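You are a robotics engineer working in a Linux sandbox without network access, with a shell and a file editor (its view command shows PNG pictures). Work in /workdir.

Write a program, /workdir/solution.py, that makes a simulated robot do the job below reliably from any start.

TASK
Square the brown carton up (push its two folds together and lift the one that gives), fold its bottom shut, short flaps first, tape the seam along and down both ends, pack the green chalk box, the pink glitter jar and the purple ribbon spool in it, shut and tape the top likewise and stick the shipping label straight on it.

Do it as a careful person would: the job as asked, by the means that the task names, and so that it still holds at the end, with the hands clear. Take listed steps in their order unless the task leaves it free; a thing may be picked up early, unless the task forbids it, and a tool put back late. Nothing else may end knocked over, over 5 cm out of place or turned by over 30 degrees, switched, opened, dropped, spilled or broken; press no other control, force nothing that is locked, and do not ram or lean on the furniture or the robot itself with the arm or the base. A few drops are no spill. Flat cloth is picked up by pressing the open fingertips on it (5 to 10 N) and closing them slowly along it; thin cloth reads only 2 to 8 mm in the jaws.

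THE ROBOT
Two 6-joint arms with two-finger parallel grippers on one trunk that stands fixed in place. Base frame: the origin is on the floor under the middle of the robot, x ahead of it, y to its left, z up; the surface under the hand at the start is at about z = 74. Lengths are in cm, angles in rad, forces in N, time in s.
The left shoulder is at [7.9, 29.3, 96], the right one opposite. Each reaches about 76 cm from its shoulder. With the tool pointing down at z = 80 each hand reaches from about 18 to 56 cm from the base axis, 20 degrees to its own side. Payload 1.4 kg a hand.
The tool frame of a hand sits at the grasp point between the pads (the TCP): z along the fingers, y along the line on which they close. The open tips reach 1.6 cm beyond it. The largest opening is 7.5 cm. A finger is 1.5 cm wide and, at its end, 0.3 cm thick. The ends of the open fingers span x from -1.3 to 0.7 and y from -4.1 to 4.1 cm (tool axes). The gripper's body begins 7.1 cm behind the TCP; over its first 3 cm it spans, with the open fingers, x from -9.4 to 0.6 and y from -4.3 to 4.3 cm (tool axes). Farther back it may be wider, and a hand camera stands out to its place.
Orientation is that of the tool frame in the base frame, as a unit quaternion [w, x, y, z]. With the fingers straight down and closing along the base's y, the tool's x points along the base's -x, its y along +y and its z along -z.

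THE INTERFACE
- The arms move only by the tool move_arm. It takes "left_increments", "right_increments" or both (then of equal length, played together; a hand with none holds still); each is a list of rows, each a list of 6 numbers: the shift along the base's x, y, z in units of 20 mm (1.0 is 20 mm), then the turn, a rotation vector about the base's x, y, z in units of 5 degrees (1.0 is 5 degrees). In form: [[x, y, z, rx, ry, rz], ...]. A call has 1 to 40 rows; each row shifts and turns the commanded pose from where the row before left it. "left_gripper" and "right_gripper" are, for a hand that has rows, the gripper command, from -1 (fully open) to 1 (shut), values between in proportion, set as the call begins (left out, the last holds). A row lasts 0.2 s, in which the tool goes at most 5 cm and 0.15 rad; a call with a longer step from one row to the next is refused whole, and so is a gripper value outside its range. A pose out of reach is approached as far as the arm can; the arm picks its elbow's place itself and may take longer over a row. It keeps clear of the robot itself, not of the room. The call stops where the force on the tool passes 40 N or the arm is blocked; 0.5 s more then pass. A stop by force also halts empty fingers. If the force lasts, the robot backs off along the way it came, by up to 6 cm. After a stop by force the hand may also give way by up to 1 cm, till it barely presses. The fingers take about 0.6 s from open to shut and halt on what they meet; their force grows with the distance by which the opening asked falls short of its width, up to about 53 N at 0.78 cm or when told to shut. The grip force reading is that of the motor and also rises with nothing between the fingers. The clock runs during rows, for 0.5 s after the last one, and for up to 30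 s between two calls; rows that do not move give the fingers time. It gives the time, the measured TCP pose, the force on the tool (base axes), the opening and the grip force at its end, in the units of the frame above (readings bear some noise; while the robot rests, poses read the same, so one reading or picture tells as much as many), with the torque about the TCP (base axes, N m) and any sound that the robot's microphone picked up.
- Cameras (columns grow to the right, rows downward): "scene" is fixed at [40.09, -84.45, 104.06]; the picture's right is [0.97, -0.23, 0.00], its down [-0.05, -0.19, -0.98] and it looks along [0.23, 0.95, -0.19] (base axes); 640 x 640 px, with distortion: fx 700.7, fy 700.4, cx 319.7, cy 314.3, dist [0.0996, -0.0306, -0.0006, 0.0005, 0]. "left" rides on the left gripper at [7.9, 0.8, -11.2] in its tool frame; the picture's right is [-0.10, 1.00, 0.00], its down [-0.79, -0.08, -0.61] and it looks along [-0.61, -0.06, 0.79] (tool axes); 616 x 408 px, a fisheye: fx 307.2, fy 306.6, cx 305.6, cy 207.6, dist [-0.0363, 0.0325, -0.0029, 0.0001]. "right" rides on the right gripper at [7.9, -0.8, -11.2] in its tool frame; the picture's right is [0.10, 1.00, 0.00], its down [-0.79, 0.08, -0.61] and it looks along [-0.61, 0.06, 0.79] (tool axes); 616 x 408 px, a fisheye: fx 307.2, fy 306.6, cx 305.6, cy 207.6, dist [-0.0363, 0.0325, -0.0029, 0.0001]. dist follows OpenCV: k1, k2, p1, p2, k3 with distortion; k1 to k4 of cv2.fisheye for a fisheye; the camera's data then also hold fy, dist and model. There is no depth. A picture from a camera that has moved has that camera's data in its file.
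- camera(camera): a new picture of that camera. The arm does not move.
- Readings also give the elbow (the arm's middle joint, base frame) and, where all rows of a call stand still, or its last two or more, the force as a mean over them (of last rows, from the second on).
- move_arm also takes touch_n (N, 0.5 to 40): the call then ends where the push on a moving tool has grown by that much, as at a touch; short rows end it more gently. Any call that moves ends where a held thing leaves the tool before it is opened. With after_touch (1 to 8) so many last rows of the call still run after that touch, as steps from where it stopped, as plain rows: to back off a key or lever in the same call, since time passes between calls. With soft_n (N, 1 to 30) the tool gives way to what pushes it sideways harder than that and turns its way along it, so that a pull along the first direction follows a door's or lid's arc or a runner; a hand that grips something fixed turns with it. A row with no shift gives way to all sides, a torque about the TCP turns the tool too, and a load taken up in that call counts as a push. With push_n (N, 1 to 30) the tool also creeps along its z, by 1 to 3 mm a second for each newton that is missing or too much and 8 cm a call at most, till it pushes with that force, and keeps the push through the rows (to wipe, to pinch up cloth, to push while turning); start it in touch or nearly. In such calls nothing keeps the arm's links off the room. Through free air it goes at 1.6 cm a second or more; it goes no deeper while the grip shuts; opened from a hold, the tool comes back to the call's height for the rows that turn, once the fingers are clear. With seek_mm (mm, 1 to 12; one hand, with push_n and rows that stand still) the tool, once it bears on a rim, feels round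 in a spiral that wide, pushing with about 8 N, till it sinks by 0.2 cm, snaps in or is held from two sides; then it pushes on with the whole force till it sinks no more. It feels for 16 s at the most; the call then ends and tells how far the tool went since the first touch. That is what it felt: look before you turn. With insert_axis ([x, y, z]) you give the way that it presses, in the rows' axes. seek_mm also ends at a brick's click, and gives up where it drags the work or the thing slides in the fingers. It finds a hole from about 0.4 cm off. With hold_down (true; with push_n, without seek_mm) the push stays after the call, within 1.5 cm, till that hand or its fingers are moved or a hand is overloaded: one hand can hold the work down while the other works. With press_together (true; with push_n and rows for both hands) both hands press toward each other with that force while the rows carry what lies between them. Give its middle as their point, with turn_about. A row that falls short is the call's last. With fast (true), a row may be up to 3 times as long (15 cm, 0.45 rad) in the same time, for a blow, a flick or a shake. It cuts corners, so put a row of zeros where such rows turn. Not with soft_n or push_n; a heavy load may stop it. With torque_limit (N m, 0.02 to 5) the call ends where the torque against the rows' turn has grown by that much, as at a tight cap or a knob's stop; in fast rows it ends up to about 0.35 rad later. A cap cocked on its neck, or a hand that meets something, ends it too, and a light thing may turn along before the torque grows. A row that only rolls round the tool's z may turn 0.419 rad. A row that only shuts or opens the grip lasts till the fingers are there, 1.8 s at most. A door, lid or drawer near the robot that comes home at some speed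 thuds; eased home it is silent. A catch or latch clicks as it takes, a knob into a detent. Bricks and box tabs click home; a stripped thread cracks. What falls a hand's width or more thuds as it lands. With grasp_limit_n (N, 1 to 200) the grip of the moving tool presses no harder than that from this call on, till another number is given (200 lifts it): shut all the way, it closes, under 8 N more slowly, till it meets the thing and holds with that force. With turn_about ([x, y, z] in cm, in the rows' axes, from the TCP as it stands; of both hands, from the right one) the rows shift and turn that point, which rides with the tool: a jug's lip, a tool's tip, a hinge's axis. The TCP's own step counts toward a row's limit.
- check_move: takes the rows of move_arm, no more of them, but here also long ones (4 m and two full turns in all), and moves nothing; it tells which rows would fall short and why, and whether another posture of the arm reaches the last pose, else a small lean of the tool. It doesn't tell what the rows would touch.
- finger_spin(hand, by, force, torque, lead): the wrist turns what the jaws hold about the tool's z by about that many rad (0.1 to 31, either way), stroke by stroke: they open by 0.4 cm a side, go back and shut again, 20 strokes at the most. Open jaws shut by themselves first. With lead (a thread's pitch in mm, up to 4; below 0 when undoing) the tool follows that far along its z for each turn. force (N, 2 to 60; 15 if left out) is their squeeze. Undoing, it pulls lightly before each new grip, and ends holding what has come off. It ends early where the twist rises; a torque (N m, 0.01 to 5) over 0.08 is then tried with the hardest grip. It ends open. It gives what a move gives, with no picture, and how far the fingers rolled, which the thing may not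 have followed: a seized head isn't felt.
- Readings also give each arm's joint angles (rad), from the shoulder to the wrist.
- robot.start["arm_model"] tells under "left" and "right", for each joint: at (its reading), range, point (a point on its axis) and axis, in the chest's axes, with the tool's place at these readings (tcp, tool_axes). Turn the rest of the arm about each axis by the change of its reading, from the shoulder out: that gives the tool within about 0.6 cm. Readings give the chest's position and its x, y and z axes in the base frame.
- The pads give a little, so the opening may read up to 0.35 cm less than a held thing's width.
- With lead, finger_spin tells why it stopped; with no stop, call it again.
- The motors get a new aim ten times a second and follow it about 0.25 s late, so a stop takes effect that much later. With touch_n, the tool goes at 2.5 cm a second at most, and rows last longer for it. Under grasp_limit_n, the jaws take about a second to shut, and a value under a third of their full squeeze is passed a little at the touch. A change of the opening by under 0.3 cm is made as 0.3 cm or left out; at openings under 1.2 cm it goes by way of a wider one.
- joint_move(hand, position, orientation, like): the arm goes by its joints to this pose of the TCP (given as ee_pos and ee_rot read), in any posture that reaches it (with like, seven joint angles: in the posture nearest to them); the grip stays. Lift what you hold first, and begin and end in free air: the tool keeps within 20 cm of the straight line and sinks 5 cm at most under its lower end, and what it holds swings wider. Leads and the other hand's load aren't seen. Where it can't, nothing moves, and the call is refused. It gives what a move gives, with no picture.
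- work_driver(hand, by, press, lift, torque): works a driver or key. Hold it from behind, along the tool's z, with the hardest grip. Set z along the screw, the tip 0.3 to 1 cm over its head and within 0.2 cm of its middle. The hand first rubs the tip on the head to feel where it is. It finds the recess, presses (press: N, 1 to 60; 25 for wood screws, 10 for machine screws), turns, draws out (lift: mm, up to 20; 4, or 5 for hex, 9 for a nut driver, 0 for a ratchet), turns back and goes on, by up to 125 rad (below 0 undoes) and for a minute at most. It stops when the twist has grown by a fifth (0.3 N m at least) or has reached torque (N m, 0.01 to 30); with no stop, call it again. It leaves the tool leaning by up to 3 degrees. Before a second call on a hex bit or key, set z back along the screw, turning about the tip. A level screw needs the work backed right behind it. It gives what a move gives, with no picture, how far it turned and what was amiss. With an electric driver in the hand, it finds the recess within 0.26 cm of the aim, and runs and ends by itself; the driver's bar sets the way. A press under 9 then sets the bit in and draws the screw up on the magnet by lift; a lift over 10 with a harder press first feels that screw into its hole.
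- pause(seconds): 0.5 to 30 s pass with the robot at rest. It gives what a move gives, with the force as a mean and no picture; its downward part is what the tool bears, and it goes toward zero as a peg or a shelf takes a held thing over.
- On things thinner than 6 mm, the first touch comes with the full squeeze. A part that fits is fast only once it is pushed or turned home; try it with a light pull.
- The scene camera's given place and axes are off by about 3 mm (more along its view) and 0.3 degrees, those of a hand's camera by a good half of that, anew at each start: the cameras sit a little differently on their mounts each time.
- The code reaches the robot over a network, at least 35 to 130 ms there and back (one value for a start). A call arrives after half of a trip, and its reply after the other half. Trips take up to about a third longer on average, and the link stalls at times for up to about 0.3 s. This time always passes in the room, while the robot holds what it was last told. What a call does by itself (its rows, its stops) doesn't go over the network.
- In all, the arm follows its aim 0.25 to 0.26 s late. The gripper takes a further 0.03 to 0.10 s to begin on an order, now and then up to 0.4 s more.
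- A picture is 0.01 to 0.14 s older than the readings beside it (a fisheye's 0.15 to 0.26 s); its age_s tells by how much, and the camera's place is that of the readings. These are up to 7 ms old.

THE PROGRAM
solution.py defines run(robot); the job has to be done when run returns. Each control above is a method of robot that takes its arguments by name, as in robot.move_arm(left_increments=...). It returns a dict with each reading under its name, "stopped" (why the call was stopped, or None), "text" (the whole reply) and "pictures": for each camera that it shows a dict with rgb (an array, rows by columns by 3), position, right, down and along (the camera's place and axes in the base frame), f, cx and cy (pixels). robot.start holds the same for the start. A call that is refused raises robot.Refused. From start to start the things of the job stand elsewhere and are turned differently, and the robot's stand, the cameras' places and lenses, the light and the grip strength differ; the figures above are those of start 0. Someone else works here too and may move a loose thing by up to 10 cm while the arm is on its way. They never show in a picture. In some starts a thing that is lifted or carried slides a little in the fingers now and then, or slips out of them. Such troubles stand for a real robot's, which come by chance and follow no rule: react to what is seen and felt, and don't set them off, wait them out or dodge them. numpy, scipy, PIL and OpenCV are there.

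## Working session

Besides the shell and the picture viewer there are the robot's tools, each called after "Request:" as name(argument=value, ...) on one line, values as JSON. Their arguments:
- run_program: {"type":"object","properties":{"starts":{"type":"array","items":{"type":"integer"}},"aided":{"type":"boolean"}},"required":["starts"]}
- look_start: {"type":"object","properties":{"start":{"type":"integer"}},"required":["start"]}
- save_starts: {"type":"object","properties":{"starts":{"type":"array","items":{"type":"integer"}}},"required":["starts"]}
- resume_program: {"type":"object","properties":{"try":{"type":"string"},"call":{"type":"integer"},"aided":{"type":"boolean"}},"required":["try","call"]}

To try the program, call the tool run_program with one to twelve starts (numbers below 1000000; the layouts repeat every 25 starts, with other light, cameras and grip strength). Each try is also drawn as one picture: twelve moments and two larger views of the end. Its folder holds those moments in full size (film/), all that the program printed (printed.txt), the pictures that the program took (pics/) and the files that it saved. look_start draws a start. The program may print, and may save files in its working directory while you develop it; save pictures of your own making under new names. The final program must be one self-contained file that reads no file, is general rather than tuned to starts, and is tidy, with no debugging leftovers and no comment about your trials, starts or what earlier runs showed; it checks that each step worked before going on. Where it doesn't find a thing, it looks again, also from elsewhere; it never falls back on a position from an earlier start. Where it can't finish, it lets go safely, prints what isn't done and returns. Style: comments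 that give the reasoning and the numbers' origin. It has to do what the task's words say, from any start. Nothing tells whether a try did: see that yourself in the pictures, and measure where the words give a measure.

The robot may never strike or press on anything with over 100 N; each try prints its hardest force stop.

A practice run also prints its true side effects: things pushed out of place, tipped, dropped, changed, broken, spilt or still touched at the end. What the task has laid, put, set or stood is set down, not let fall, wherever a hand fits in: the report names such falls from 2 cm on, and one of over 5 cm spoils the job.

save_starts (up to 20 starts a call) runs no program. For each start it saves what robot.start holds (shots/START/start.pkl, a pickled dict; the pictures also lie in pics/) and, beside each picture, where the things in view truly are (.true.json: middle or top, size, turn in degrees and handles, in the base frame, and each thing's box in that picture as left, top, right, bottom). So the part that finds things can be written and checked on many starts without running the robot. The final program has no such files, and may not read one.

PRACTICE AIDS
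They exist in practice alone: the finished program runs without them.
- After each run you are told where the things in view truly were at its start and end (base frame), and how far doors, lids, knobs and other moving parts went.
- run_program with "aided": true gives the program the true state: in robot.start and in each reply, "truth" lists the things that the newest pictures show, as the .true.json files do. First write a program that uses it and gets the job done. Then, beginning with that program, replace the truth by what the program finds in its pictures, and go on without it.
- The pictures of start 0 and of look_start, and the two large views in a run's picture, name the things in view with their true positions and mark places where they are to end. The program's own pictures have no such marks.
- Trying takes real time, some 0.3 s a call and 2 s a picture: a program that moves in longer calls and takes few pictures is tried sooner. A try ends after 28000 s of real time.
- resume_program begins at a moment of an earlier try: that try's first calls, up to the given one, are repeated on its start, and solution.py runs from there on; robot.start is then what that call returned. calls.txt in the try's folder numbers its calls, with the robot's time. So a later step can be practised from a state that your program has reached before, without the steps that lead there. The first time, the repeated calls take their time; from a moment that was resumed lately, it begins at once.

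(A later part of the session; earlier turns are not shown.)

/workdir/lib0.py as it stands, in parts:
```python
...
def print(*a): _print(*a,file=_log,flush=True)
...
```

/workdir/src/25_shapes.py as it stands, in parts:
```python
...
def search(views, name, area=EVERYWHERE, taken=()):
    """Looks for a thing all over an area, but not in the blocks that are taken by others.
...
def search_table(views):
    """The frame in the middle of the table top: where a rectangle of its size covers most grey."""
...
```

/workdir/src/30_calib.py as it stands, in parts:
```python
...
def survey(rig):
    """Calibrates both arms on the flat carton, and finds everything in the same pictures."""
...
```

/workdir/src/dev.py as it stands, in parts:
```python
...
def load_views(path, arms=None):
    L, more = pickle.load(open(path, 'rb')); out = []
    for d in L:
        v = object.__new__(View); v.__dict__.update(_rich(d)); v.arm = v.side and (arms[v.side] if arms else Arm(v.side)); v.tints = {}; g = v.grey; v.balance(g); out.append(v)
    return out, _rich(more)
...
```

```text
truly, at the end (base frame, cm): brown carton middle [36.7, -6.5, 74.2], turned -87.0 degrees; green chalk box middle [42.1, 11.0, 75.2], turned -14.0 degrees; brown carton inside top [32.3, -6.7, 81.3], turned -87.0 degrees; pink glitter jar middle [35.6, 20.8, 75.8], turned -18.0 degrees; purple ribbon spool middle [32.4, 32.1, 75.4], turned 57.0 degrees; shipping label middle [55.8, 14.0, 81.5], turned -104.0 degrees; blue tape gun middle [46.4, -47.0, 76.9], turned 2.0 degrees; brown carton right bottom flap middle [29.3, -23.9, 74.4], turned to -0.0 degrees (shut 90.0, open 0.0); brown carton right wall middle [37.5, -23.5, 74.4], turned to 2.0 degrees (shut 90.0, open 0.0); brown carton back bottom flap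 middle [28.7, -20.9, 75.1], turned to 0.0 degrees (shut 90.0, open 0.0); brown carton back wall middle [37.4, -20.5, 75.1], turned to 178.0 degrees (shut 90.0, open 0.0); brown carton right top flap middle [45.7, -23.1, 74.4], turned to -0.0 degrees (shut 90.0, open 0.0)
truly, parts that move: brown carton left bottom flap turns from 90 (shut) to 0 (open) degrees: 0 at the start, 0 to 0 on the way, 0 at the end; brown carton front bottom flap turns from 90 (shut) to 0 (open) degrees: 0 at the start, 0 to 0 on the way, 0 at the end; brown carton left wall turns from 90 (shut) to 0 (open) degrees: 2 at the start, 2 to 2 on the way, 2 at the end; brown carton back bottom flap turns from 90 (shut) to 0 (open) degrees: 0 at the start, 0 to 0 on the way, 0 at the end; brown carton back wall turns from 90 (shut) to 0 (open) degrees: 178 at the start, 178 to 178 on the way, 178 at the end; brown carton left top flap turns from 90 (shut) to 0 (open) degrees: 0 at the start, 0 to 0 on the way, 0 at the end; brown carton right bottom flap turns from 90 (shut) to 0 (open) degrees: -0 at the start, -0 to -0 on the way, -0 at the end; brown carton front top flap turns from 90 (shut) to 0 (open) degrees: 0 at the start, 0 to 0 on the way, 0 at the end

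start 120: the program ran to its end; ended at 1557 s after 687 calls; force stops 0; side effects: none; picture: runs/095_start120/film.png
truly, at the start (base frame, cm): green chalk box middle [47.4, 19.1, 75.2], turned -159.0 degrees; brown carton inside top [54.2, -4.0, 81.3], turned -176.0 degrees; pink glitter jar middle [49.8, 29.3, 75.8], turned -31.0 degrees; purple ribbon spool middle [34.7, 8.0, 75.4], turned 68.0 degrees; shipping label middle [58.8, 17.5, 81.5], turned -90.0 degrees; brown carton right wall middle [37.6, -9.6, 74.4], turned to 2.0 degrees (shut 90.0, open 0.0); brown carton back wall middle [40.6, -9.4, 75.1], turned to 178.0 degrees (shut 90.0, open 0.0); brown carton right top flap middle [38.2, -17.8, 74.4], turned to -0.0 degrees (shut 90.0, open 0.0); brown carton back top flap middle [41.2, -18.0, 75.1], turned to 0.0 degrees (shut 90.0, open 0.0); brown carton right bottom flap middle [37.0, -1.4, 74.4], turned to -0.0 degrees (shut 90.0, open 0.0); brown carton back bottom flap middle [40.0, -0.8, 75.1], turned to 0.0 degrees (shut 90.0, open 0.0); label feeder middle [62.1, 17.5, 77.7], turned -90.0 degrees; brown carton front bottom flap middle [53.9, 0.2, 74.2], turned to 0.0 degrees (shut 90.0, open 0.0); brown carton front top flap middle [55.2, -17.0, 74.2], turned to 0.0 degrees (shut 90.0, open 0.0); brown carton left wall middle [57.6, -8.2, 74.8], turned to 2.0 degrees (shut 90.0, open 0.0); brown carton left bottom flap middle [57.0, 0.0, 74.8], turned to 0.0 degrees (shut 90.0, open 0.0)
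truly, at the end (base frame, cm): brown carton middle [52.4, -10.3, 79.2], turned -45.0 degrees; shipping label middle [45.2, -17.9, 84.5], turned -136.0 degrees; blue tape gun middle [51.9, -50.8, 76.9], turned 10.0 degrees; brown carton back wall middle [42.7, -20.9, 79.2], turned to 92.7 degrees (shut 90.0, open 0.0); brown carton back top flap middle [45.2, -18.4, 84.3], turned to 90.1 degrees (shut 90.0, open 0.0)
truly, parts that move: brown carton right wall turns from 90 (shut) to 0 (open) degrees: 2 at the start, 2 to 135 on the way, 87.3 at the end; brown carton back wall turns from 90 (shut) to 0 (open) degrees: 178 at the start, 45 to 178 on the way, 92.7 at the end; brown carton right top flap turns from 90 (shut) to 0 (open) degrees: -0 at the start, -0.1 to 146.5 on the way, 89.9 at the end; brown carton back top flap turns from 90 (shut) to 0 (open) degrees: 0 at the start, -2.6 to 90.3 on the way, 90.1 at the end; brown carton right bottom flap turns from 90 (shut) to 0 (open) degrees: -0 at the start, -0.1 to 147.8 on the way, 89.7 at the end; brown carton back bottom flap turns from 90 (shut) to 0 (open) degrees: 0 at the start, -14.3 to 90.4 on the way, 90 at the end; brown carton front bottom flap turns from 90 (shut) to 0 (open) degrees: 0 at the start, -3.1 to 90.4 on the way, 90 at the end; brown carton front top flap turns from 90 (shut) to 0 (open) degrees: 0 at the start, -0.1 to 90.3 on the way, 90.2 at the end
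The carton is packed, taped and labelled.

start 121: the program ran to its end; ended at 1345 s after 696 calls; force stops 0; side effects: none; picture: runs/095_start121/film.png
truly, at the start (base frame, cm): brown carton middle [49.4, -13.1, 74.2], turned -99.0 degrees; green chalk box middle [36.9, 4.6, 75.2], turned 36.0 degrees; brown carton inside top [45.0, -12.4, 81.3], turned -99.0 degrees; pink glitter jar middle [32.5, -6.3, 75.8], turned 153.0 degrees; purple ribbon spool middle [51.0, 6.9, 75.4], turned -62.0 degrees; shipping label middle [64.7, 2.7, 81.5], turned -64.0 degrees; brown carton back bottom flap middle [38.7, -25.5, 75.1], turned to 0.0 degrees (shut 90.0, open 0.0); brown carton left bottom flap middle [41.7, -8.8, 74.8], turned to 0.0 degrees (shut 90.0, open 0.0); brown carton front bottom flap middle [40.9, -11.7, 74.2], turned to 0.0 degrees (shut 90.0, open 0.0); brown carton right bottom flap middle [38.6, -28.6, 74.4], turned to -0.0 degrees (shut 90.0, open 0.0); brown carton back wall middle [47.2, -26.9, 75.1], turned to 178.0 degrees (shut 90.0, open 0.0); brown carton left wall middle [49.9, -10.1, 74.8], turned to 2.0 degrees (shut 90.0, open 0.0); brown carton back top flap middle [55.8, -28.2, 75.1], turned to 0.0 degrees (shut 90.0, open 0.0); brown carton left top flap middle [58.0, -11.4, 74.8], turned to 0.0 degrees (shut 90.0, open 0.0); brown carton front top flap middle [57.9, -14.4, 74.2], turned to 0.0 degrees (shut 90.0, open 0.0); label feeder middle [67.6, 4.2, 77.7], turned -64.0 degrees
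truly, at the end (base frame, cm): brown carton middle [58.9, -12.9, 79.2], turned -53.0 degrees; shipping label middle [50.3, -19.0, 84.5], turned -145.0 degrees; blue tape gun middle [55.5, -48.7, 76.9], turned 7.0 degrees; brown carton back wall middle [47.5, -21.5, 79.2], turned to 90.3 degrees (shut 90.0, open 0.0); brown carton back top flap middle [50.3, -19.4, 84.3], turned to 90.1 degrees (shut 90.0, open 0.0)
truly, parts that move: brown carton back bottom flap turns from 90 (shut) to 0 (open) degrees: 0 at the start, -17.8 to 90.3 on the way, 90 at the end; brown carton left bottom flap turns from 90 (shut) to 0 (open) degrees: 0 at the start, -1 to 146.3 on the way, 89.7 at the end; brown carton front bottom flap turns from 90 (shut) to 0 (open) degrees: 0 at the start, -1.5 to 90.3 on the way, 90 at the end; brown carton right bottom flap turns from 90 (shut) to 0 (open) degrees: -0 at the start, -0 to 140.4 on the way, 89.7 at the end; brown carton back wall turns from 90 (shut) to 0 (open) degrees: 178 at the start, 45 to 178 on the way, 90.3 at the end; brown carton left wall turns from 90 (shut) to 0 (open) degrees: 2 at the start, 2 to 135 on the way, 89.7 at the end; brown carton back top flap turns from 90 (shut) to 0 (open) degrees: 0 at the start, -2.9 to 90.3 on the way, 90.1 at the end; brown carton left top flap turns from 90 (shut) to 0 (open) degrees: 0 at the start, -0.6 to 148.3 on the way, 89.9 at the end
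Could not tape its bottom: the gun has slid in the fingers
Could not stick the label on: the carton has been moved
The carton is packed, taped and labelled.

start 123: the program ran to its end; ended at 1566 s after 800 calls; force stops 0; side effects: none; picture: runs/095_start123/film.png
truly, at the start (base frame, cm): brown carton middle [45.6, -12.9, 74.2], turned -94.0 degrees; green chalk box middle [35.9, 13.0, 75.2], turned -142.0 degrees; brown carton inside top [41.2, -12.6, 81.3], turned -94.0 degrees; pink glitter jar middle [51.5, 18.4, 75.8], turned -58.0 degrees; purple ribbon spool middle [57.9, -0.1, 75.4], turned 105.0 degrees; shipping label middle [62.3, 17.5, 81.5], turned -102.0 degrees; brown carton back bottom flap middle [36.0, -26.2, 75.1], turned to 0.0 degrees (shut 90.0, open 0.0); brown carton front bottom flap middle [37.0, -12.3, 74.2], turned to 0.0 degrees (shut 90.0, open 0.0); brown carton left bottom flap middle [37.6, -9.3, 74.8], turned to 0.0 degrees (shut 90.0, open 0.0); brown carton back wall middle [44.6, -26.8, 75.1], turned to 178.0 degrees (shut 90.0, open 0.0); brown carton left wall middle [45.8, -9.9, 74.8], turned to 2.0 degrees (shut 90.0, open 0.0); brown carton back top flap middle [53.2, -27.5, 75.1], turned to 0.0 degrees (shut 90.0, open 0.0); brown carton front top flap middle [54.2, -13.5, 74.2], turned to 0.0 degrees (shut 90.0, open 0.0); brown carton left top flap middle [54.0, -10.5, 74.8], turned to 0.0 degrees (shut 90.0, open 0.0); blue tape gun middle [52.1, -51.1, 76.9], turned 32.0 degrees
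truly, at the end (base frame, cm): brown carton middle [54.0, -11.2, 79.2], turned -46.0 degrees; shipping label middle [46.8, -19.0, 84.5], turned -138.0 degrees; blue tape gun middle [51.8, -50.8, 76.9], turned 32.0 degrees; brown carton back wall middle [44.0, -21.5, 79.2], turned to 91.8 degrees (shut 90.0, open 0.0); brown carton back top flap middle [46.6, -19.0, 84.3], turned to 90.1 degrees (shut 90.0, open 0.0)
truly, parts that move: brown carton back bottom flap turns from 90 (shut) to 0 (open) degrees: 0 at the start, -15.9 to 90.3 on the way, 90 at the end; brown carton front bottom flap turns from 90 (shut) to 0 (open) degrees: 0 at the start, -2.5 to 90.3 on the way, 90 at the end; brown carton left bottom flap turns from 90 (shut) to 0 (open) degrees: 0 at the start, 0 to 147 on the way, 89.7 at the end; brown carton back wall turns from 90 (shut) to 0 (open) degrees: 178 at the start, 45 to 178 on the way, 91.8 at the end; brown carton left wall turns from 90 (shut) to 0 (open) degrees: 2 at the start, 2 to 135 on the way, 88.2 at the end; brown carton back top flap turns from 90 (shut) to 0 (open) degrees: 0 at the start, -1.6 to 90.3 on the way, 90.1 at the end; brown carton front top flap turns from 90 (shut) to 0 (open) degrees: 0 at the start, -0.7 to 90.1 on the way, 90 at the end; brown carton left top flap turns from 90 (shut) to 0 (open) degrees: 0 at the start, 0 to 145.2 on the way, 89.8 at the end
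Could not make room: missed the ribbon spool
Could not make room: missed the ribbon spool
Could not fold its top: stopped in row 3 (left hand): the arm was blocked (hand on something outside); the commanded pose is now the measured one
Could not fold its top: an arm would meet the robot
Could not fold its top: the carton has been moved
The carton is packed, taped and labelled.

start 124: the program ran to its end; ended at 1556 s after 763 calls; force stops 0; side effects: none; picture: runs/095_start124/film.png
truly, at the start (base frame, cm): brown carton middle [47.8, -32.9, 74.2], turned -116.0 degrees; green chalk box middle [38.0, 1.0, 75.2], turned -18.0 degrees; brown carton inside top [43.8, -31.0, 81.3], turned -116.0 degrees; pink glitter jar middle [53.7, -16.4, 75.8], turned 64.0 degrees; purple ribbon spool middle [35.6, 16.8, 75.4], turned -109.0 degrees; shipping label middle [50.0, 10.8, 81.5], turned -99.0 degrees; brown carton back bottom flap middle [34.0, -41.8, 75.1], turned to 0.0 degrees (shut 90.0, open 0.0); brown carton front bottom flap middle [40.0, -29.2, 74.2], turned to 0.0 degrees (shut 90.0, open 0.0); brown carton right bottom flap middle [33.1, -44.7, 74.4], turned to -0.0 degrees (shut 90.0, open 0.0); brown carton left bottom flap middle [41.7, -26.7, 74.8], turned to 0.0 degrees (shut 90.0, open 0.0); brown carton back wall middle [41.8, -45.6, 75.1], turned to 178.0 degrees (shut 90.0, open 0.0); brown carton right wall middle [40.5, -48.3, 74.4], turned to 2.0 degrees (shut 90.0, open 0.0); brown carton left wall middle [49.1, -30.2, 74.8], turned to 2.0 degrees (shut 90.0, open 0.0); brown carton back top flap middle [49.6, -49.3, 75.1], turned to 0.0 degrees (shut 90.0, open 0.0); brown carton right top flap middle [47.9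, -51.8, 74.4], turned to -0.0 degrees (shut 90.0, open 0.0); brown carton front top flap middle [55.6, -36.7, 74.2], turned to 0.0 degrees (shut 90.0, open 0.0)
truly, at the end (base frame, cm): brown carton middle [50.8, -15.8, 79.2], turned -44.0 degrees; shipping label middle [43.6, -23.1, 84.5], turned -135.0 degrees; brown carton back wall middle [41.2, -26.5, 79.2], turned to 92.6 degrees (shut 90.0, open 0.0); brown carton back top flap middle [43.7, -24.0, 84.3], turned to 90.1 degrees (shut 90.0, open 0.0); brown carton right top flap middle [50.7, -25.9, 83.9], turned to 89.9 degrees (shut 90.0, open 0.0); brown carton right wall middle [53.3, -28.2, 79.2], turned to 87.4 degrees (shut 90.0, open 0.0); brown carton back bottom flap middle [43.7, -24.0, 74.2], turned to 90.0 degrees (shut 90.0, open 0.0); brown carton left top flap middle [41.4, -16.4, 83.9], turned to 89.9 degrees (shut 90.0, open 0.0); brown carton front top flap middle [48.3, -18.3, 84.3], turned to 90.2 degrees (shut 90.0, open 0.0); brown carton left wall middle [38.7, -14.1, 79.2], turned to 87.4 degrees (shut 90.0, open 0.0)
truly, parts that move: brown carton back bottom flap turns from 90 (shut) to 0 (open) degrees: 0 at the start, -15.5 to 90.3 on the way, 90 at the end; brown carton front bottom flap turns from 90 (shut) to 0 (open) degrees: 0 at the start, -1.7 to 90.3 on the way, 90 at the end; brown carton right bottom flap turns from 90 (shut) to 0 (open) degrees: -0 at the start, -0 to 149.6 on the way, 89.7 at the end; brown carton left bottom flap turns from 90 (shut) to 0 (open) degrees: 0 at the start, -0.2 to 149.9 on the way, 89.7 at the end; brown carton back wall turns from 90 (shut) to 0 (open) degrees: 178 at the start, 45.9 to 178 on the way, 92.6 at the end; brown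 carton right wall turns from 90 (shut) to 0 (open) degrees: 2 at the start, 2 to 134.1 on the way, 87.4 at the end; brown carton left wall turns from 90 (shut) to 0 (open) degrees: 2 at the start, 2 to 134.1 on the way, 87.4 at the end; brown carton back top flap turns from 90 (shut) to 0 (open) degrees: 0 at the start, -3.5 to 90.3 on the way, 90.1 at the end
Could not pack it: stopped in row 3 (left hand): the held thing left the tool; the commanded pose is now the measured one
The carton is packed, taped and labelled.

start 100: the program ran to its end; ended at 924 s after 433 calls; force stops 1, the hardest at 40 N; side effects: none; picture: runs/095_start100/film.png
truly, at the start (base frame, cm): green chalk box middle [38.4, 12.1, 75.2], turned -21.0 degrees; brown carton inside top [55.8, -5.4, 81.3], turned -179.0 degrees; pink glitter jar middle [42.3, 25.2, 75.8], turned -174.0 degrees; purple ribbon spool middle [49.7, 12.1, 75.4], turned 71.0 degrees; shipping label middle [58.8, 17.5, 81.5], turned -90.0 degrees; brown carton right top flap middle [39.1, -18.5, 74.4], turned to -0.0 degrees (shut 90.0, open 0.0); brown carton back top flap middle [42.1, -18.8, 75.1], turned to 0.0 degrees (shut 90.0, open 0.0); brown carton right wall middle [38.9, -10.3, 74.4], turned to 2.0 degrees (shut 90.0, open 0.0); brown carton back wall middle [41.9, -10.2, 75.1], turned to 178.0 degrees (shut 90.0, open 0.0); brown carton right bottom flap middle [38.7, -2.0, 74.4], turned to -0.0 degrees (shut 90.0, open 0.0); brown carton back bottom flap middle [41.7, -1.6, 75.1], turned to 0.0 degrees (shut 90.0, open 0.0); brown carton front top flap middle [56.1, -18.5, 74.2], turned to 0.0 degrees (shut 90.0, open 0.0); brown carton left top flap middle [59.1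, -18.0, 74.8], turned to 0.0 degrees (shut 90.0, open 0.0); brown carton left wall middle [58.9, -9.8, 74.8], turned to 2.0 degrees (shut 90.0, open 0.0); brown carton left bottom flap middle [58.7, -1.5, 74.8], turned to 0.0 degrees (shut 90.0, open 0.0); label feeder middle [62.1, 17.5, 77.7], turned -90.0 degrees
truly, at the end (base frame, cm): brown carton middle [42.0, -8.2, 79.2], turned -122.0 degrees; green chalk box middle [38.4, 12.1, 75.2], turned -21.0 degrees; purple ribbon spool middle [49.7, 12.1, 75.4], turned 71.0 degrees; shipping label middle [58.8, 17.5, 81.5], turned -90.0 degrees; blue tape gun middle [52.3, -49.9, 76.9], turned 10.0 degrees; brown carton right top flap middle [30.6, -13.1, 87.5], turned to -0.1 degrees (shut 90.0, open 0.0); brown carton right wall middle [30.5, -13.1, 79.2], turned to 89.6 degrees (shut 90.0, open 0.0)
truly, parts that move: brown carton right top flap turns from 90 (shut) to 0 (open) degrees: -0 at the start, -0.1 to -0 on the way, -0.1 at the end; brown carton back top flap turns from 90 (shut) to 0 (open) degrees: 0 at the start, -1.1 to 1.3 on the way, -0 at the end; brown carton right wall turns from 90 (shut) to 0 (open) degrees: 2 at the start, 2 to 135 on the way, 89.6 at the end; brown carton back wall turns from 90 (shut) to 0 (open) degrees: 178 at the start, 45 to 178 on the way, 90.4 at the end; brown carton right bottom flap turns from 90 (shut) to 0 (open) degrees: -0 at the start, -0 to 142.9 on the way, 89.9 at the end; brown carton back bottom flap turns from 90 (shut) to 0 (open) degrees: 0 at the start, -11.2 to 90.3 on the way, 90.1 at the end; brown carton front top flap turns from 90 (shut) to 0 (open) degrees: 0 at the start, 0 to 2.9 on the way, 0.5 at the end; brown carton left top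 flap turns from 90 (shut) to 0 (open) degrees: 0 at the start, 0 to 0 on the way, 0 at the end
Could not square the carton: stopped in row 8 (left hand): the force on the tool passed its limit at 40 N (the readings are from after the stop); the commanded pose is now the measured one
Could not pack it: the chalk box is out of reach
Could not pack it: the chalk box is out of reach
Could not pack it: the chalk box is out of reach
Could not pack it: the chalk box is out of reach
Not done: pack it, fold its top, tape its top, stick the label on

start 101: the program ran to its end; ended at 2029 s after 883 calls; force stops 0; side effects: none; picture: runs/095_start101/film.png
truly, at the start (base frame, cm): brown carton middle [47.9, -21.1, 74.2], turned 11.0 degrees; green chalk box middle [39.3, -4.0, 75.2], turned 11.0 degrees; brown carton inside top [48.8, -25.5, 81.3], turned 11.0 degrees; pink glitter jar middle [45.7, 5.6, 75.8], turned -141.0 degrees; purple ribbon spool middle [58.4, 2.0, 75.4], turned 102.0 degrees; shipping label middle [65.2, 20.3, 81.5], turned -55.0 degrees; brown carton left wall middle [45.0, -21.7, 74.8], turned to 2.0 degrees (shut 90.0, open 0.0); brown carton left bottom flap middle [46.5, -29.8, 74.8], turned to 0.0 degrees (shut 90.0, open 0.0); brown carton left top flap middle [43.4, -13.6, 74.8], turned to 0.0 degrees (shut 90.0, open 0.0); brown carton front bottom flap middle [49.6, -29.6, 74.2], turned to 0.0 degrees (shut 90.0, open 0.0); brown carton front top flap middle [46.3, -12.6, 74.2], turned to 0.0 degrees (shut 90.0, open 0.0); brown carton back wall middle [61.7, -18.5, 75.1], turned to 178.0 degrees (shut 90.0, open 0.0); blue tape gun middle [57.7, -40.3, 76.9], turned 12.0 degrees; brown carton back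 bottom flap middle [63.3, -27.0, 75.1], turned to 0.0 degrees (shut 90.0, open 0.0); brown carton back top flap middle [60.1, -10.0, 75.1], turned to 0.0 degrees (shut 90.0, open 0.0); brown carton right top flap middle [63.1, -9.8, 74.4], turned to -0.0 degrees (shut 90.0, open 0.0)
truly, at the end (base frame, cm): brown carton middle [54.3, -10.4, 79.2], turned -37.0 degrees; shipping label middle [65.2, 20.3, 81.5], turned -55.0 degrees; brown carton back wall middle [45.9, -22.0, 79.2], turned to 91.8 degrees (shut 90.0, open 0.0); blue tape gun middle [58.1, -40.7, 76.9], turned 13.0 degrees; brown carton back top flap middle [48.1, -19.2, 84.3], turned to 90.2 degrees (shut 90.0, open 0.0); brown carton right top flap middle [55.3, -20.3, 83.9], turned to 90.0 degrees (shut 90.0, open 0.0)
truly, parts that move: brown carton left wall turns from 90 (shut) to 0 (open) degrees: 2 at the start, 2 to 135 on the way, 88.2 at the end; brown carton left bottom flap turns from 90 (shut) to 0 (open) degrees: 0 at the start, 0 to 147.2 on the way, 89.7 at the end; brown carton left top flap turns from 90 (shut) to 0 (open) degrees: 0 at the start, 0 to 147.2 on the way, 90 at the end; brown carton front bottom flap turns from 90 (shut) to 0 (open) degrees: 0 at the start, -1.6 to 90.4 on the way, 90 at the end; brown carton front top flap turns from 90 (shut) to 0 (open) degrees: 0 at the start, 0 to 90.3 on the way, 90.3 at the end; brown carton back wall turns from 90 (shut) to 0 (open) degrees: 178 at the start, 45 to 178 on the way, 91.8 at the end; brown carton back bottom flap turns from 90 (shut) to 0 (open) degrees: 0 at the start, -13.6 to 90.3 on the way, 90 at the end; brown carton back top flap turns from 90 (shut) to 0 (open) degrees: 0 at the start, -5.2 to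 90.3 on the way, 90.2 at the end
Could not tape its top: the tape has torn
Could not tape its top: the tape does not cover the seam and both ends
Could not tape its top: the tape does not cover the seam and both ends
Could not tape its top: the tape does not cover the seam and both ends
Not done: tape its top, stick the label on

start 105: the program ran to its end; ended at 698 s after 318 calls; force stops 0; side effects: prize carton on the floor; prize chalk on the floor; picture: runs/095_start105/film.png
truly, at the start (base frame, cm): brown carton middle [47.5, -24.0, 74.2], turned -59.0 degrees; green chalk box middle [44.2, 6.1, 75.2], turned -108.0 degrees; brown carton inside top [43.7, -26.3, 81.3], turned -59.0 degrees; pink glitter jar middle [60.5, 11.6, 75.8], turned -144.0 degrees; purple ribbon spool middle [59.3, -3.6, 75.4], turned -135.0 degrees; shipping label middle [70.4, 0.3, 81.5], turned -68.0 degrees; brown carton left bottom flap middle [38.9, -25.7, 74.8], turned to 0.0 degrees (shut 90.0, open 0.0); brown carton front bottom flap middle [40.1, -28.4, 74.2], turned to 0.0 degrees (shut 90.0, open 0.0); brown carton left wall middle [46.0, -21.4, 74.8], turned to 2.0 degrees (shut 90.0, open 0.0); brown carton left top flap middle [53.0, -17.2, 74.8], turned to 0.0 degrees (shut 90.0, open 0.0); brown carton back bottom flap middle [47.3, -40.4, 75.1], turned to 0.0 degrees (shut 90.0, open 0.0); brown carton front top flap middle [54.9, -19.6, 74.2], turned to 0.0 degrees (shut 90.0, open 0.0); brown carton back wall middle [54.7, -36.0, 75.1], turned to 178.0 degrees (shut 90.0, open 0.0); brown carton right bottom flap middle [49.2, -42.8, 74.4], turned to -0.0 degrees (shut 90.0, open 0.0); brown carton right wall middle [56.3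, -38.6, 74.4], turned to 2.0 degrees (shut 90.0, open 0.0); brown carton back top flap middle [62.1, -31.6, 75.1], turned to 0.0 degrees (shut 90.0, open 0.0)
truly, at the end (base frame, cm): brown carton middle [25.2, 31.9, 9.9], turned 52.0 degrees; green chalk box middle [74.0, 60.2, 1.2], turned -138.0 degrees; brown carton inside top [33.0, 34.6, 11.9], turned 52.0 degrees; pink glitter jar middle [49.9, 23.0, 75.8], turned -124.0 degrees; purple ribbon spool middle [54.8, 14.0, 75.4], turned -134.0 degrees; shipping label middle [70.4, 0.3, 81.5], turned -68.0 degrees; blue tape gun middle [59.3, -58.3, 76.9], turned 24.0 degrees
truly, parts that move: brown carton left bottom flap turns from 90 (shut) to 0 (open) degrees: 0 at the start, -45.5 to 0.5 on the way, -21.6 at the end; brown carton front bottom flap turns from 90 (shut) to 0 (open) degrees: 0 at the start, -0.1 to 65.5 on the way, 47.2 at the end; brown carton left wall turns from 90 (shut) to 0 (open) degrees: 2 at the start, 2 to 135 on the way, 68 at the end; brown carton left top flap turns from 90 (shut) to 0 (open) degrees: 0 at the start, -0.2 to 0 on the way, -0.1 at the end; brown carton back bottom flap turns from 90 (shut) to 0 (open) degrees: 0 at the start, -19.6 to 0 on the way, -7 at the end; brown carton front top flap turns from 90 (shut) to 0 (open) degrees: 0 at the start, -2.2 to 3 on the way, 2.3 at the end; brown carton back wall turns from 90 (shut) to 0 (open) degrees: 178 at the start, 45 to 178 on the way, 112 at the end; brown carton right bottom flap turns from 90 (shut) to 0 (open) degrees: -0 at the start, -0 to 14.2 on the way, 14.2 at the end
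Could not fold its bottom: the carton does not look as it should
Could not fold its bottom: the carton does not look as it should
Could not fold its bottom: the carton does not look as it should
Could not fold its bottom: the carton does not look as it should
Not done: fold its bottom, tape its bottom, turn it over, pack it, fold its top, tape its top, stick the label on

start 106: the program did not end by itself; ended at 68 s after 39 calls; force stops 0; side effects: none; picture: runs/095_start106/film.png
truly, at the start (base frame, cm): brown carton middle [46.2, -15.0, 74.2], turned -60.0 degrees; green chalk box middle [31.3, 0.6, 75.2], turned -85.0 degrees; brown carton inside top [42.4, -17.3, 81.3], turned -60.0 degrees; pink glitter jar middle [44.8, 2.6, 75.8], turned -121.0 degrees; purple ribbon spool middle [38.6, 14.2, 75.4], turned -69.0 degrees; shipping label middle [48.5, 21.2, 81.5], turned -107.0 degrees; brown carton left bottom flap middle [37.6, -16.6, 74.8], turned to 0.0 degrees (shut 90.0, open 0.0); brown carton front bottom flap middle [38.8, -19.4, 74.2], turned to 0.0 degrees (shut 90.0, open 0.0); brown carton left wall middle [44.7, -12.4, 74.8], turned to 2.0 degrees (shut 90.0, open 0.0); brown carton back bottom flap middle [45.9, -31.4, 75.1], turned to 0.0 degrees (shut 90.0, open 0.0); brown carton right bottom flap middle [47.8, -33.8, 74.4], turned to -0.0 degrees (shut 90.0, open 0.0); brown carton back wall middle [53.3, -27.1, 75.1], turned to 178.0 degrees (shut 90.0, open 0.0); brown carton left top flap middle [51.8, -8.2, 74.8], turned to 0.0 degrees (shut 90.0, open 0.0); brown carton right wall middle [54.9, -29.7, 74.4], turned to 2.0 degrees (shut 90.0, open 0.0); brown carton front top flap middle [53.7,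 -10.6, 74.2], turned to 0.0 degrees (shut 90.0, open 0.0); brown carton back top flap middle [60.8, -22.7, 75.1], turned to 0.0 degrees (shut 90.0, open 0.0)
truly, at the end (base frame, cm): green chalk box middle [31.3, 0.6, 75.2], turned -85.0 degrees; brown carton inside top [42.4, -17.3, 81.3], turned -60.0 degrees; pink glitter jar middle [44.8, 2.6, 75.8], turned -121.0 degrees; purple ribbon spool middle [38.6, 14.2, 75.4], turned -69.0 degrees; shipping label middle [48.5, 21.2, 81.5], turned -107.0 degrees; blue tape gun middle [49.1, -50.7, 76.9], turned 25.0 degrees; brown carton back bottom flap middle [45.9, -31.4, 75.1], turned to 0.0 degrees (shut 90.0, open 0.0); brown carton right bottom flap middle [47.8, -33.8, 74.4], turned to -0.0 degrees (shut 90.0, open 0.0); brown carton front bottom flap middle [38.8, -19.4, 74.2], turned to 0.0 degrees (shut 90.0, open 0.0); brown carton right wall middle [54.9, -29.7, 74.4], turned to 2.0 degrees (shut 90.0, open 0.0); brown carton back wall middle [53.3, -27.1, 75.1], turned to 178.0 degrees (shut 90.0, open 0.0); brown carton left bottom flap middle [37.6, -16.6, 74.8], turned to 0.0 degrees (shut 90.0, open 0.0)
truly, parts that move: brown carton left bottom flap turns from 90 (shut) to 0 (open) degrees: 0 at the start, 0 to 0 on the way, 0 at the end; brown carton front bottom flap turns from 90 (shut) to 0 (open) degrees: 0 at the start, 0 to 0 on the way, 0 at the end; brown carton left wall turns from 90 (shut) to 0 (open) degrees: 2 at the start, 2 to 2 on the way, 2 at the end; brown carton back bottom flap turns from 90 (shut) to 0 (open) degrees: 0 at the start, 0 to 0 on the way, 0 at the end; brown carton right bottom flap turns from 90 (shut) to 0 (open) degrees: -0 at the start, -0 to -0 on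 the way, -0 at the end; brown carton back wall turns from 90 (shut) to 0 (open) degrees: 178 at the start, 178 to 178 on the way, 178 at the end; brown carton left top flap turns from 90 (shut) to 0 (open) degrees: 0 at the start, 0 to 0 on the way, 0 at the end; brown carton right wall turns from 90 (shut) to 0 (open) degrees: 2 at the start, 2 to 2 on the way, 2 at the end
```

```bash
cd /workdir; echo "def label_at(*a): return Pose()" > /tmp/ins; sed -i '11r /tmp/ins' tools/dryrun.py; cat runs/095_start106/log.txt; cat runs/095_start106/printed.txt | tail -3; tail -2 runs/095_start106/calls.txt; cat runs/095_start119/log.txt | tail -3; cat > /tmp/t.py <<'E'
import time,resource
exec(open('/workdir/tools/dev.py').read())
views,m=load_views('runs/095_start120/survey.pkl')
print(resource.getrusage(0).ru_maxrss/1e3,'MB')
for name in ("flat carton","leaflet", "feeder", "gun", "chalk box", "ribbon spool", "glitter jar"):
    t=time.process_time(); w=time.time(); r=search(views,name); print(name,round(time.process_time()-t,1),round(time.time()-w,1),r[1],resource.getrusage(0).ru_maxrss/1e3,'MB')
t=time.process_time(); search_table(views); print('table',time.process_time()-t)
E
python3 /tmp/t.py; for s in 114 115 120; do sed -n 38,42p runs/095_start$s/calls.txt | tr '\n' ';'; echo; done
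```

```text
  sees flat carton [ 48.8 -21.4 119.5] 0.84 3
calibration 19 0.33 [ 49.5 -21.1 120.5]
  sees leaflet [ 71.7 -12.4  -0.6] 0.67 20
  sees feeder [ 48.3  21.2 -16.3] 0.77 20
  sees gun [ 64.2 -49.2  25.4] 0.72 20
  sees chalk box [31.3  0.6 94.3] 0.73 20
38 68.2 s move_arm
39 68.3 s camera
  sees gun [ 60.9 -51.5  -0.4] 0.71 20
  sees chalk box [ 41.4  11.4 -13.7] 0.66 20
  sees ribbon spool [31.5 32.5  0. ] 0.7 20
253.488 MB
flat carton 0.6 0.5 0.9606085302906818 295.788 MB
leaflet 0.4 0.3 0.5469504944130786 312.852 MB
feeder 0.8 0.6 0.7545211167568158 342.412 MB
gun 0.9 0.8 0.7217601990701329 362.932 MB
chalk box 0.4 0.4 0.6679109280473677 389.836 MB
ribbon spool 7.7 4.4 0.8003714193656448 516.844 MB
glitter jar 7.6 4.3 0.5249262573052453 520.336 MB
table 0.7948425020000016
38 70.2 s move_arm;39 70.2 s camera;40 105.6 s move_arm;41 105.6 s camera;42 106.6 s move_arm;
38 72.1 s move_arm;39 72.2 s camera;40 108.4 s move_arm;41 108.4 s camera;42 109.4 s move_arm;
38 75.7 s move_arm;39 75.8 s camera;40 80.3 s move_arm;41 80.7 s camera;42 84.3 s move_arm;
```

```bash
cd /workdir; sed -n '/===== 2/,$p' runs/095_start105/log.txt | cut -c1-220 | tail -42
```

```text
#163 arc 85 r tip 42.2 -19.1 87.6 lag -0.1 0.1 0.1 (0 0 0) F (-7 2 0) g 3.52
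      wall 92.7 B 0,0,0,0 T 0,0,-,0
  #169 SEE 41.6 -7.8 93.4 L sh -2 (0 0 0 0) q 0.92 | err -0.3 0.1 0.0 1 wall 92.3 B 0,0,0,0 T 0,0,0,0
CKPT 3 169 353.8
===== 3 stand it up
  stand 29 86 right [105, -1]
  confirm [-0.2 -0.2  0.5] 0.94 0.94
#174 shut r tip 35.3 -8.5 91.0 lag 0.4 0.1 0.6 (0 -2 -1) F (0 -1 -2) g 0.25
  #184 SEE 25.0 9.7 126.6 L sh -19 (0 0 0 0) q 0.77 | err -3.0 -0.1 3.8 61 wall 83.9 B -1,0,0,-7 T 0,0,1,1
CKPT 4 184 390.9
===== 4 fold its bottom
  catch up 186 right True [-0.1  0.2  1.5] [ 2.5 -0.4  0. ]
  confirm [-0.8  2.2  3.4] 0.78 0.74
  #198 SEE 26.1 7.4 175.1 L sh 11 (0 80 -5 0) q 0.84 | err -0.8 -0.7 3.6 18 wall 78.0 B -10,0,32,-7 T 0,0,2,-
  confirm [ 1.7  6.3 44.3] 0.75 0.68
  catch up 209 right True [ 0.2 -0.2 -1.5] [-1.8 -1.7 -0.8]
  #212 SEE 26.0 16.4 154.9 L sh -23 (25 80 -20 15) q 0.80 | err -2.8 5.3 3.7 49 wall 67.9 B -11,1,32,-7 T 0,0,-1,-
  confirm [-1.7  2.2  4.8] 0.82 0.77
  SOUND 218 ['thud']
  #225 SEE 25.6 18.0 155.8 L sh -23 (25 80 -20 15) q 0.81 | err -3.0 5.5 3.7 57 wall 64.1 B -20,1,32,-7 T 0,-1,0,-
  confirm [-2.7  3.6  9.9] 0.77 0.67
  #238 SEE 25.0 20.0 158.1 L sh -22 (25 80 -20 20) q 0.81 | err -2.9 5.5 3.6 66 wall 62.0 B -21,1,32,-7 T 0,-1,1,-
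  confirm [-0.4  1.3  1.7] 0.78 0.77
  SOUND 244 ['thud']
  #251 SEE 181.2 -53.4 56.7 L sh -82 (25 80 -20 20) q 0.44 | err -54.9 180.7 -75.0 -57 wall None B -,-,-,- T -,-,-,-
  #256 SEE 562.8 -389.0 77.0 L sh -22 (25 80 -20 20) q 0.00 | err 252.4 635.9 -80.8 -77 wall None B -,-,-,- T -,-,-,-
  #261 SEE 262.7 -13.8 -174.7 L sh -105 (25 80 -20 20) q 0.23 | err 260.4 -37.8 -72.1 -5 wall None B -,-,-,- T -,-,-,-
TROUBLE the carton does not look as it should ['bring:see_carton(self.rig, self.carton)', 'see_carton:raise Trouble("the carton does not look ']
  #269 SEE 173.2 -35.9 67.0 L sh -18 (25 80 -20 20) q 0.00 | err -34.6 173.4 -81.0 -67 wall None B -,-,-,- T -,-,-,-
  #274 SEE 179.4 -21.0 27.8 L sh -240 (25 80 -20 20) q 0.37 | err -148.8 102.4 -70.4 -28 wall None B -,-,-,- T -,-,-,-
  #279 SEE 233.0 -10.3 101.5 L sh -46 (25 80 -20 20) q 0.23 | err 56.5 226.2 -79.1 79 wall None B -,-,-,- T -,-,-,-
TROUBLE the carton does not look as it should []
  #287 SEE -44.4 121.0 100.7 L sh -70 (25 80 -20 20) q 0.62 | err -127.1 -21.1 -76.5 79 wall None B -,-,-,- T -,-,-,-
  #292 SEE -44.4 121.0 100.7 L sh -70 (25 80 -20 20) q 0.62 | err -127.1 -21.1 -76.5 79 wall None B -,-,-,- T -,-,-,-
  #297 SEE 233.6 -9.8 90.5 L sh -50 (25 80 -20 20) q 0.27 | err 11.9 233.5 -78.7 89 wall None B -,-,-,- T -,-,-,-
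TROUBLE the carton does not look as it should []
  #305 SEE -46.4 124.0 129.6 L sh -68 (25 80 -20 20) q 0.68 | err -125.1 43.3 -76.7 50 wall None B -,-,-,- T -,-,-,-
  #310 SEE -46.4 124.0 129.6 L sh -68 (25 80 -20 20) q 0.68 | err -125.1 43.3 -76.7 50 wall None B -,-,-,- T -,-,-,-
  #315 SEE 249.7 -8.9 114.2 L sh -41 (25 80 -20 20) q 0.20 | err 110.5 224.1 -79.5 66 wall None B -,-,-,- T -,-,-,-
TROUBLE the carton does not look as it should []
CKPT 12 318 697.6
===== 12 END
```

```bash
cd /workdir; ls; wc -l src/*.py; cat tools/exp_all.py; cat src/90_main.py
```

```text
build.py
exp.py
lib0.py
old
pics
runs
shots
solution.py
src
start0
tools
view
   132 src/00_head.py
   297 src/10_arm.py
   173 src/15_room.py
   135 src/20_view.py
   114 src/22_fit.py
    92 src/25_shapes.py
   130 src/28_look.py
   129 src/30_calib.py
   109 src/35_carton.py
   159 src/38_square.py
   133 src/40_box.py
   128 src/50_flaps.py
   209 src/60_tape.py
   113 src/70_pack.py
   116 src/75_label.py
   173 src/80_plan.py
   183 src/90_main.py
   136 src/dev.py
  2661 total
def experiment(robot):
    job=Job(Rig(Counted(robot))); steps(job,0,12)


# ---------------------------------------------------------------- the job
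# Each step looks at what is there and does what is still missing, so it can be taken again.

class Job:
    def __init__(self, rig):
        self.rig, self.carton = rig, None

    def look_round(self):
        survey(self.rig)

    def make_room(self):
        rig = self.rig
        self.works, working = zip(*(choose_work(rig, sealed) for sealed in (False, True)))
        self.packing, packing = choose_packing(rig, self.works)
        self.swept = np.vstack([*working, packing])
        self.squaring, squaring = choose_squaring(rig, self.works[0], self.swept)
        everything = np.vstack([self.swept, squaring, dots(rig.room["flat carton"])])
        # The nearest things first: they may bar the way to the others.
        for name in sorted(ITEMS, key=lambda name: np.hypot(*(rig.things[name].p[:2] - (6, 30)))):
            clear_item(rig, name, everything, 2)
        # The gun is turned on the table for the working grip; at once if it is in the way anyhow.
        grip = carry_grip(rig, rig.things["gun"])
        self.stage, _ = choose("lay the gun", gun_places(rig, self.swept, (grip, WORK_GRIP)))
        if to_block(squaring, *rig.room["gun"]) < 1.5:
            both = [option for option in gun_places(rig, everything, (grip, WORK_GRIP)) if option[0] > 0.85]
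            grips = [other for other in CARRY_GRIPS if other is grip or min(rig.margin("right", place @ other) for place in (rig.things["gun"], self.stage)) > 0.15]
            aside, _ = choose("lay the gun aside", both or [option for grip in grips for option in gun_places(rig, everything, [grip])])
            self.stage = aside if both else self.stage
            move_gun(rig, aside)

    def square(self):
        rig = self.rig
        if "flat carton" in rig.room:
            for _ in range(8):
                now = measure_flat(rig)
                if alike(now, self.squaring, 0.8, 3) or alike(now, self.squaring, 2.2, 7) and judge(rig, *squaring_needs(now))[0] > 0.4:
                    break
                drag_flat(rig, self.squaring)
            else:
                raise Trouble("the flat carton does not slide into place")
            self.carton = square_up(rig)
        see_carton(rig, self.carton)

    def stand(self):
        if self.carton.lying:
            stand_up(self.rig, self.carton, self.works[0])
            see_carton(self.rig, self.carton)

    def bring(self, place, cm, degrees):
        """Carries the open carton to place; each try may leave it a little more off."""
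        for slack in (1, 1, 1.3, 1.6, 2):
            if alike(self.carton.place, place, slack * cm, slack * degrees):
                return
            carry_carton(self.rig, self.carton, place)
            see_carton(self.rig, self.carton)
        raise Trouble("the carton does not come to stand where it should")

    def fold(self):
        rig, carton = self.rig, self.carton
        for _ in range(7):
            if carton.flaps[2:].max() < 20:
                self.bring(self.works[carton.sealed], 1.8, 4)
            if carton.flaps[:2].min() < 60:
                fold_short(rig, carton)
            elif carton.flaps[2:].min() < 25:
                crease_long(rig, carton, -1 if carton.flaps[3] < 25 else 1)
            else:
                return
            see_carton(rig, carton)
        raise Trouble("the flaps do not stay folded")

    def tape(self):
        rig, carton = self.rig, self.carton
        park(rig, "left")
        move_gun(rig, self.stage)
        take_gun(rig, lambda gun: WORK_GRIP)
        tape_seam(rig, carton)
        lay_gun(rig, self.stage)
        views = see_carton(rig, carton)
        dump_views(f'tape{int(carton.sealed)}.pkl', views, carton=carton)  # DEV
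        if carton.flaps[2:].min() < 70:
            raise Trouble("the tape does not hold the flaps")
        check_tape(views, carton)
        carton.flaps[:], carton.taped = 90, True

    def turn_over(self):
        rig, carton = self.rig, self.carton
        for _ in range(5):
            if carton.sealed and not carton.lying:
                return
            # After its first quarter turn its middle lies 3 cm beyond the work place, to end there.
            quarter_turn(rig, carton, self.works[0] @ Pose(-3 * Y * (not carton.lying)))
            see_carton(rig, carton)
        raise Trouble("the carton does not turn over")

    def pack(self):
        rig, carton = self.rig, self.carton
        for name in ITEMS:
            # A thing that has slipped from the fingers over the carton's opening is in it, too.
            if name in rig.room and (np.abs(carton.place.inv()(rig.things[name].p))[:2] > HALF[:2] - 2).any():
                self.bring(self.packing, 2.5, 8)
                clear_item(rig, name, dots(rig.room["carton"]), 3)
                pack_item(rig, name, carton)
                see_carton(rig, carton)
            rig.room.pop(name, None)

    def label(self):
        rig, carton = self.rig, self.carton
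        if not carton.labelled:
            if not rig.arms["left"].holds:
                take_label(rig)
            lay_label(rig, carton)
        press_label(rig, carton)

    def tidy(self):
        rig = self.rig
        park(rig, "left")
        if "gun" in rig.homes:
            home = dots(block_at("gun", rig.homes["gun"]))
            if any(to_block(home, *block) < 0 for name, block in rig.room.items() if "carton" in name):
                raise Trouble("the carton is in the gun's place")
            move_gun(rig, rig.homes["gun"])
        park(rig, "right")

    def let_go(self):
        """After trouble: frees the hands, puts back what they carry and takes them out of the way."""
        rig = self.rig
        back_off(rig)
        for side, arm in rig.arms.items():
            name = arm.holds and arm.holds[0]
            if name == "gun" and abs(rig.gap(side) - HANDLE) < 0.4:
                lay_gun(rig, rig.things[name])
            elif name in ITEMS and holding(rig, side, name):
                set_down(rig, side, rig.things[name])
            elif name and name != "label":
                # It has slipped out, and is looked for from under the hand on.
                fallen = rig.where(side) @ arm.holds[1].inv()
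                put(rig, name, flat(*numbers_of(fallen)))
                arm.empty()
        for side in SIDES:
            park(rig, side)


STEPS = [("find the things", Job.look_round), ("make room", Job.make_room), ("square the carton", Job.square),
         ("stand it up", Job.stand), ("fold its bottom", Job.fold), ("tape its bottom", Job.tape),
         ("turn it over", Job.turn_over), ("pack it", Job.pack), ("fold its top", Job.fold), ("tape its top", Job.tape),
         ("stick the label on", Job.label), ("put the gun back", Job.tidy)]


def take_step(job, what, step):
    """Tries a step up to four times, letting go and looking at the carton anew after each failure."""
    troubles = Trouble, job.rig.robot.Refused
    for attempt in range(4):
        try:
            if attempt and job.carton:
                see_carton(job.rig, job.carton)
            step(job)
            step_note(job, what)  # DEV
            return True
        except troubles as trouble:
            print(f"Could not {what}: {trouble}")
            trouble_note(trouble)  # DEV
        for _ in range(3):
            with suppress(*troubles):
                job.let_go()
                break
    return False


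def work(job, steps):
    """Takes the steps till one fails; the last, which tidies up, in any case."""
    *steps, last = steps
    while steps and take_step(job, *steps[0]):
        del steps[0]
    if not take_step(job, *last):
        steps.append(last)
    print("Not done: " + ", ".join(what for what, _ in steps) if steps else "The carton is packed, taped and labelled.")


def run(robot):
    work(Job(Rig(robot)), STEPS)
```

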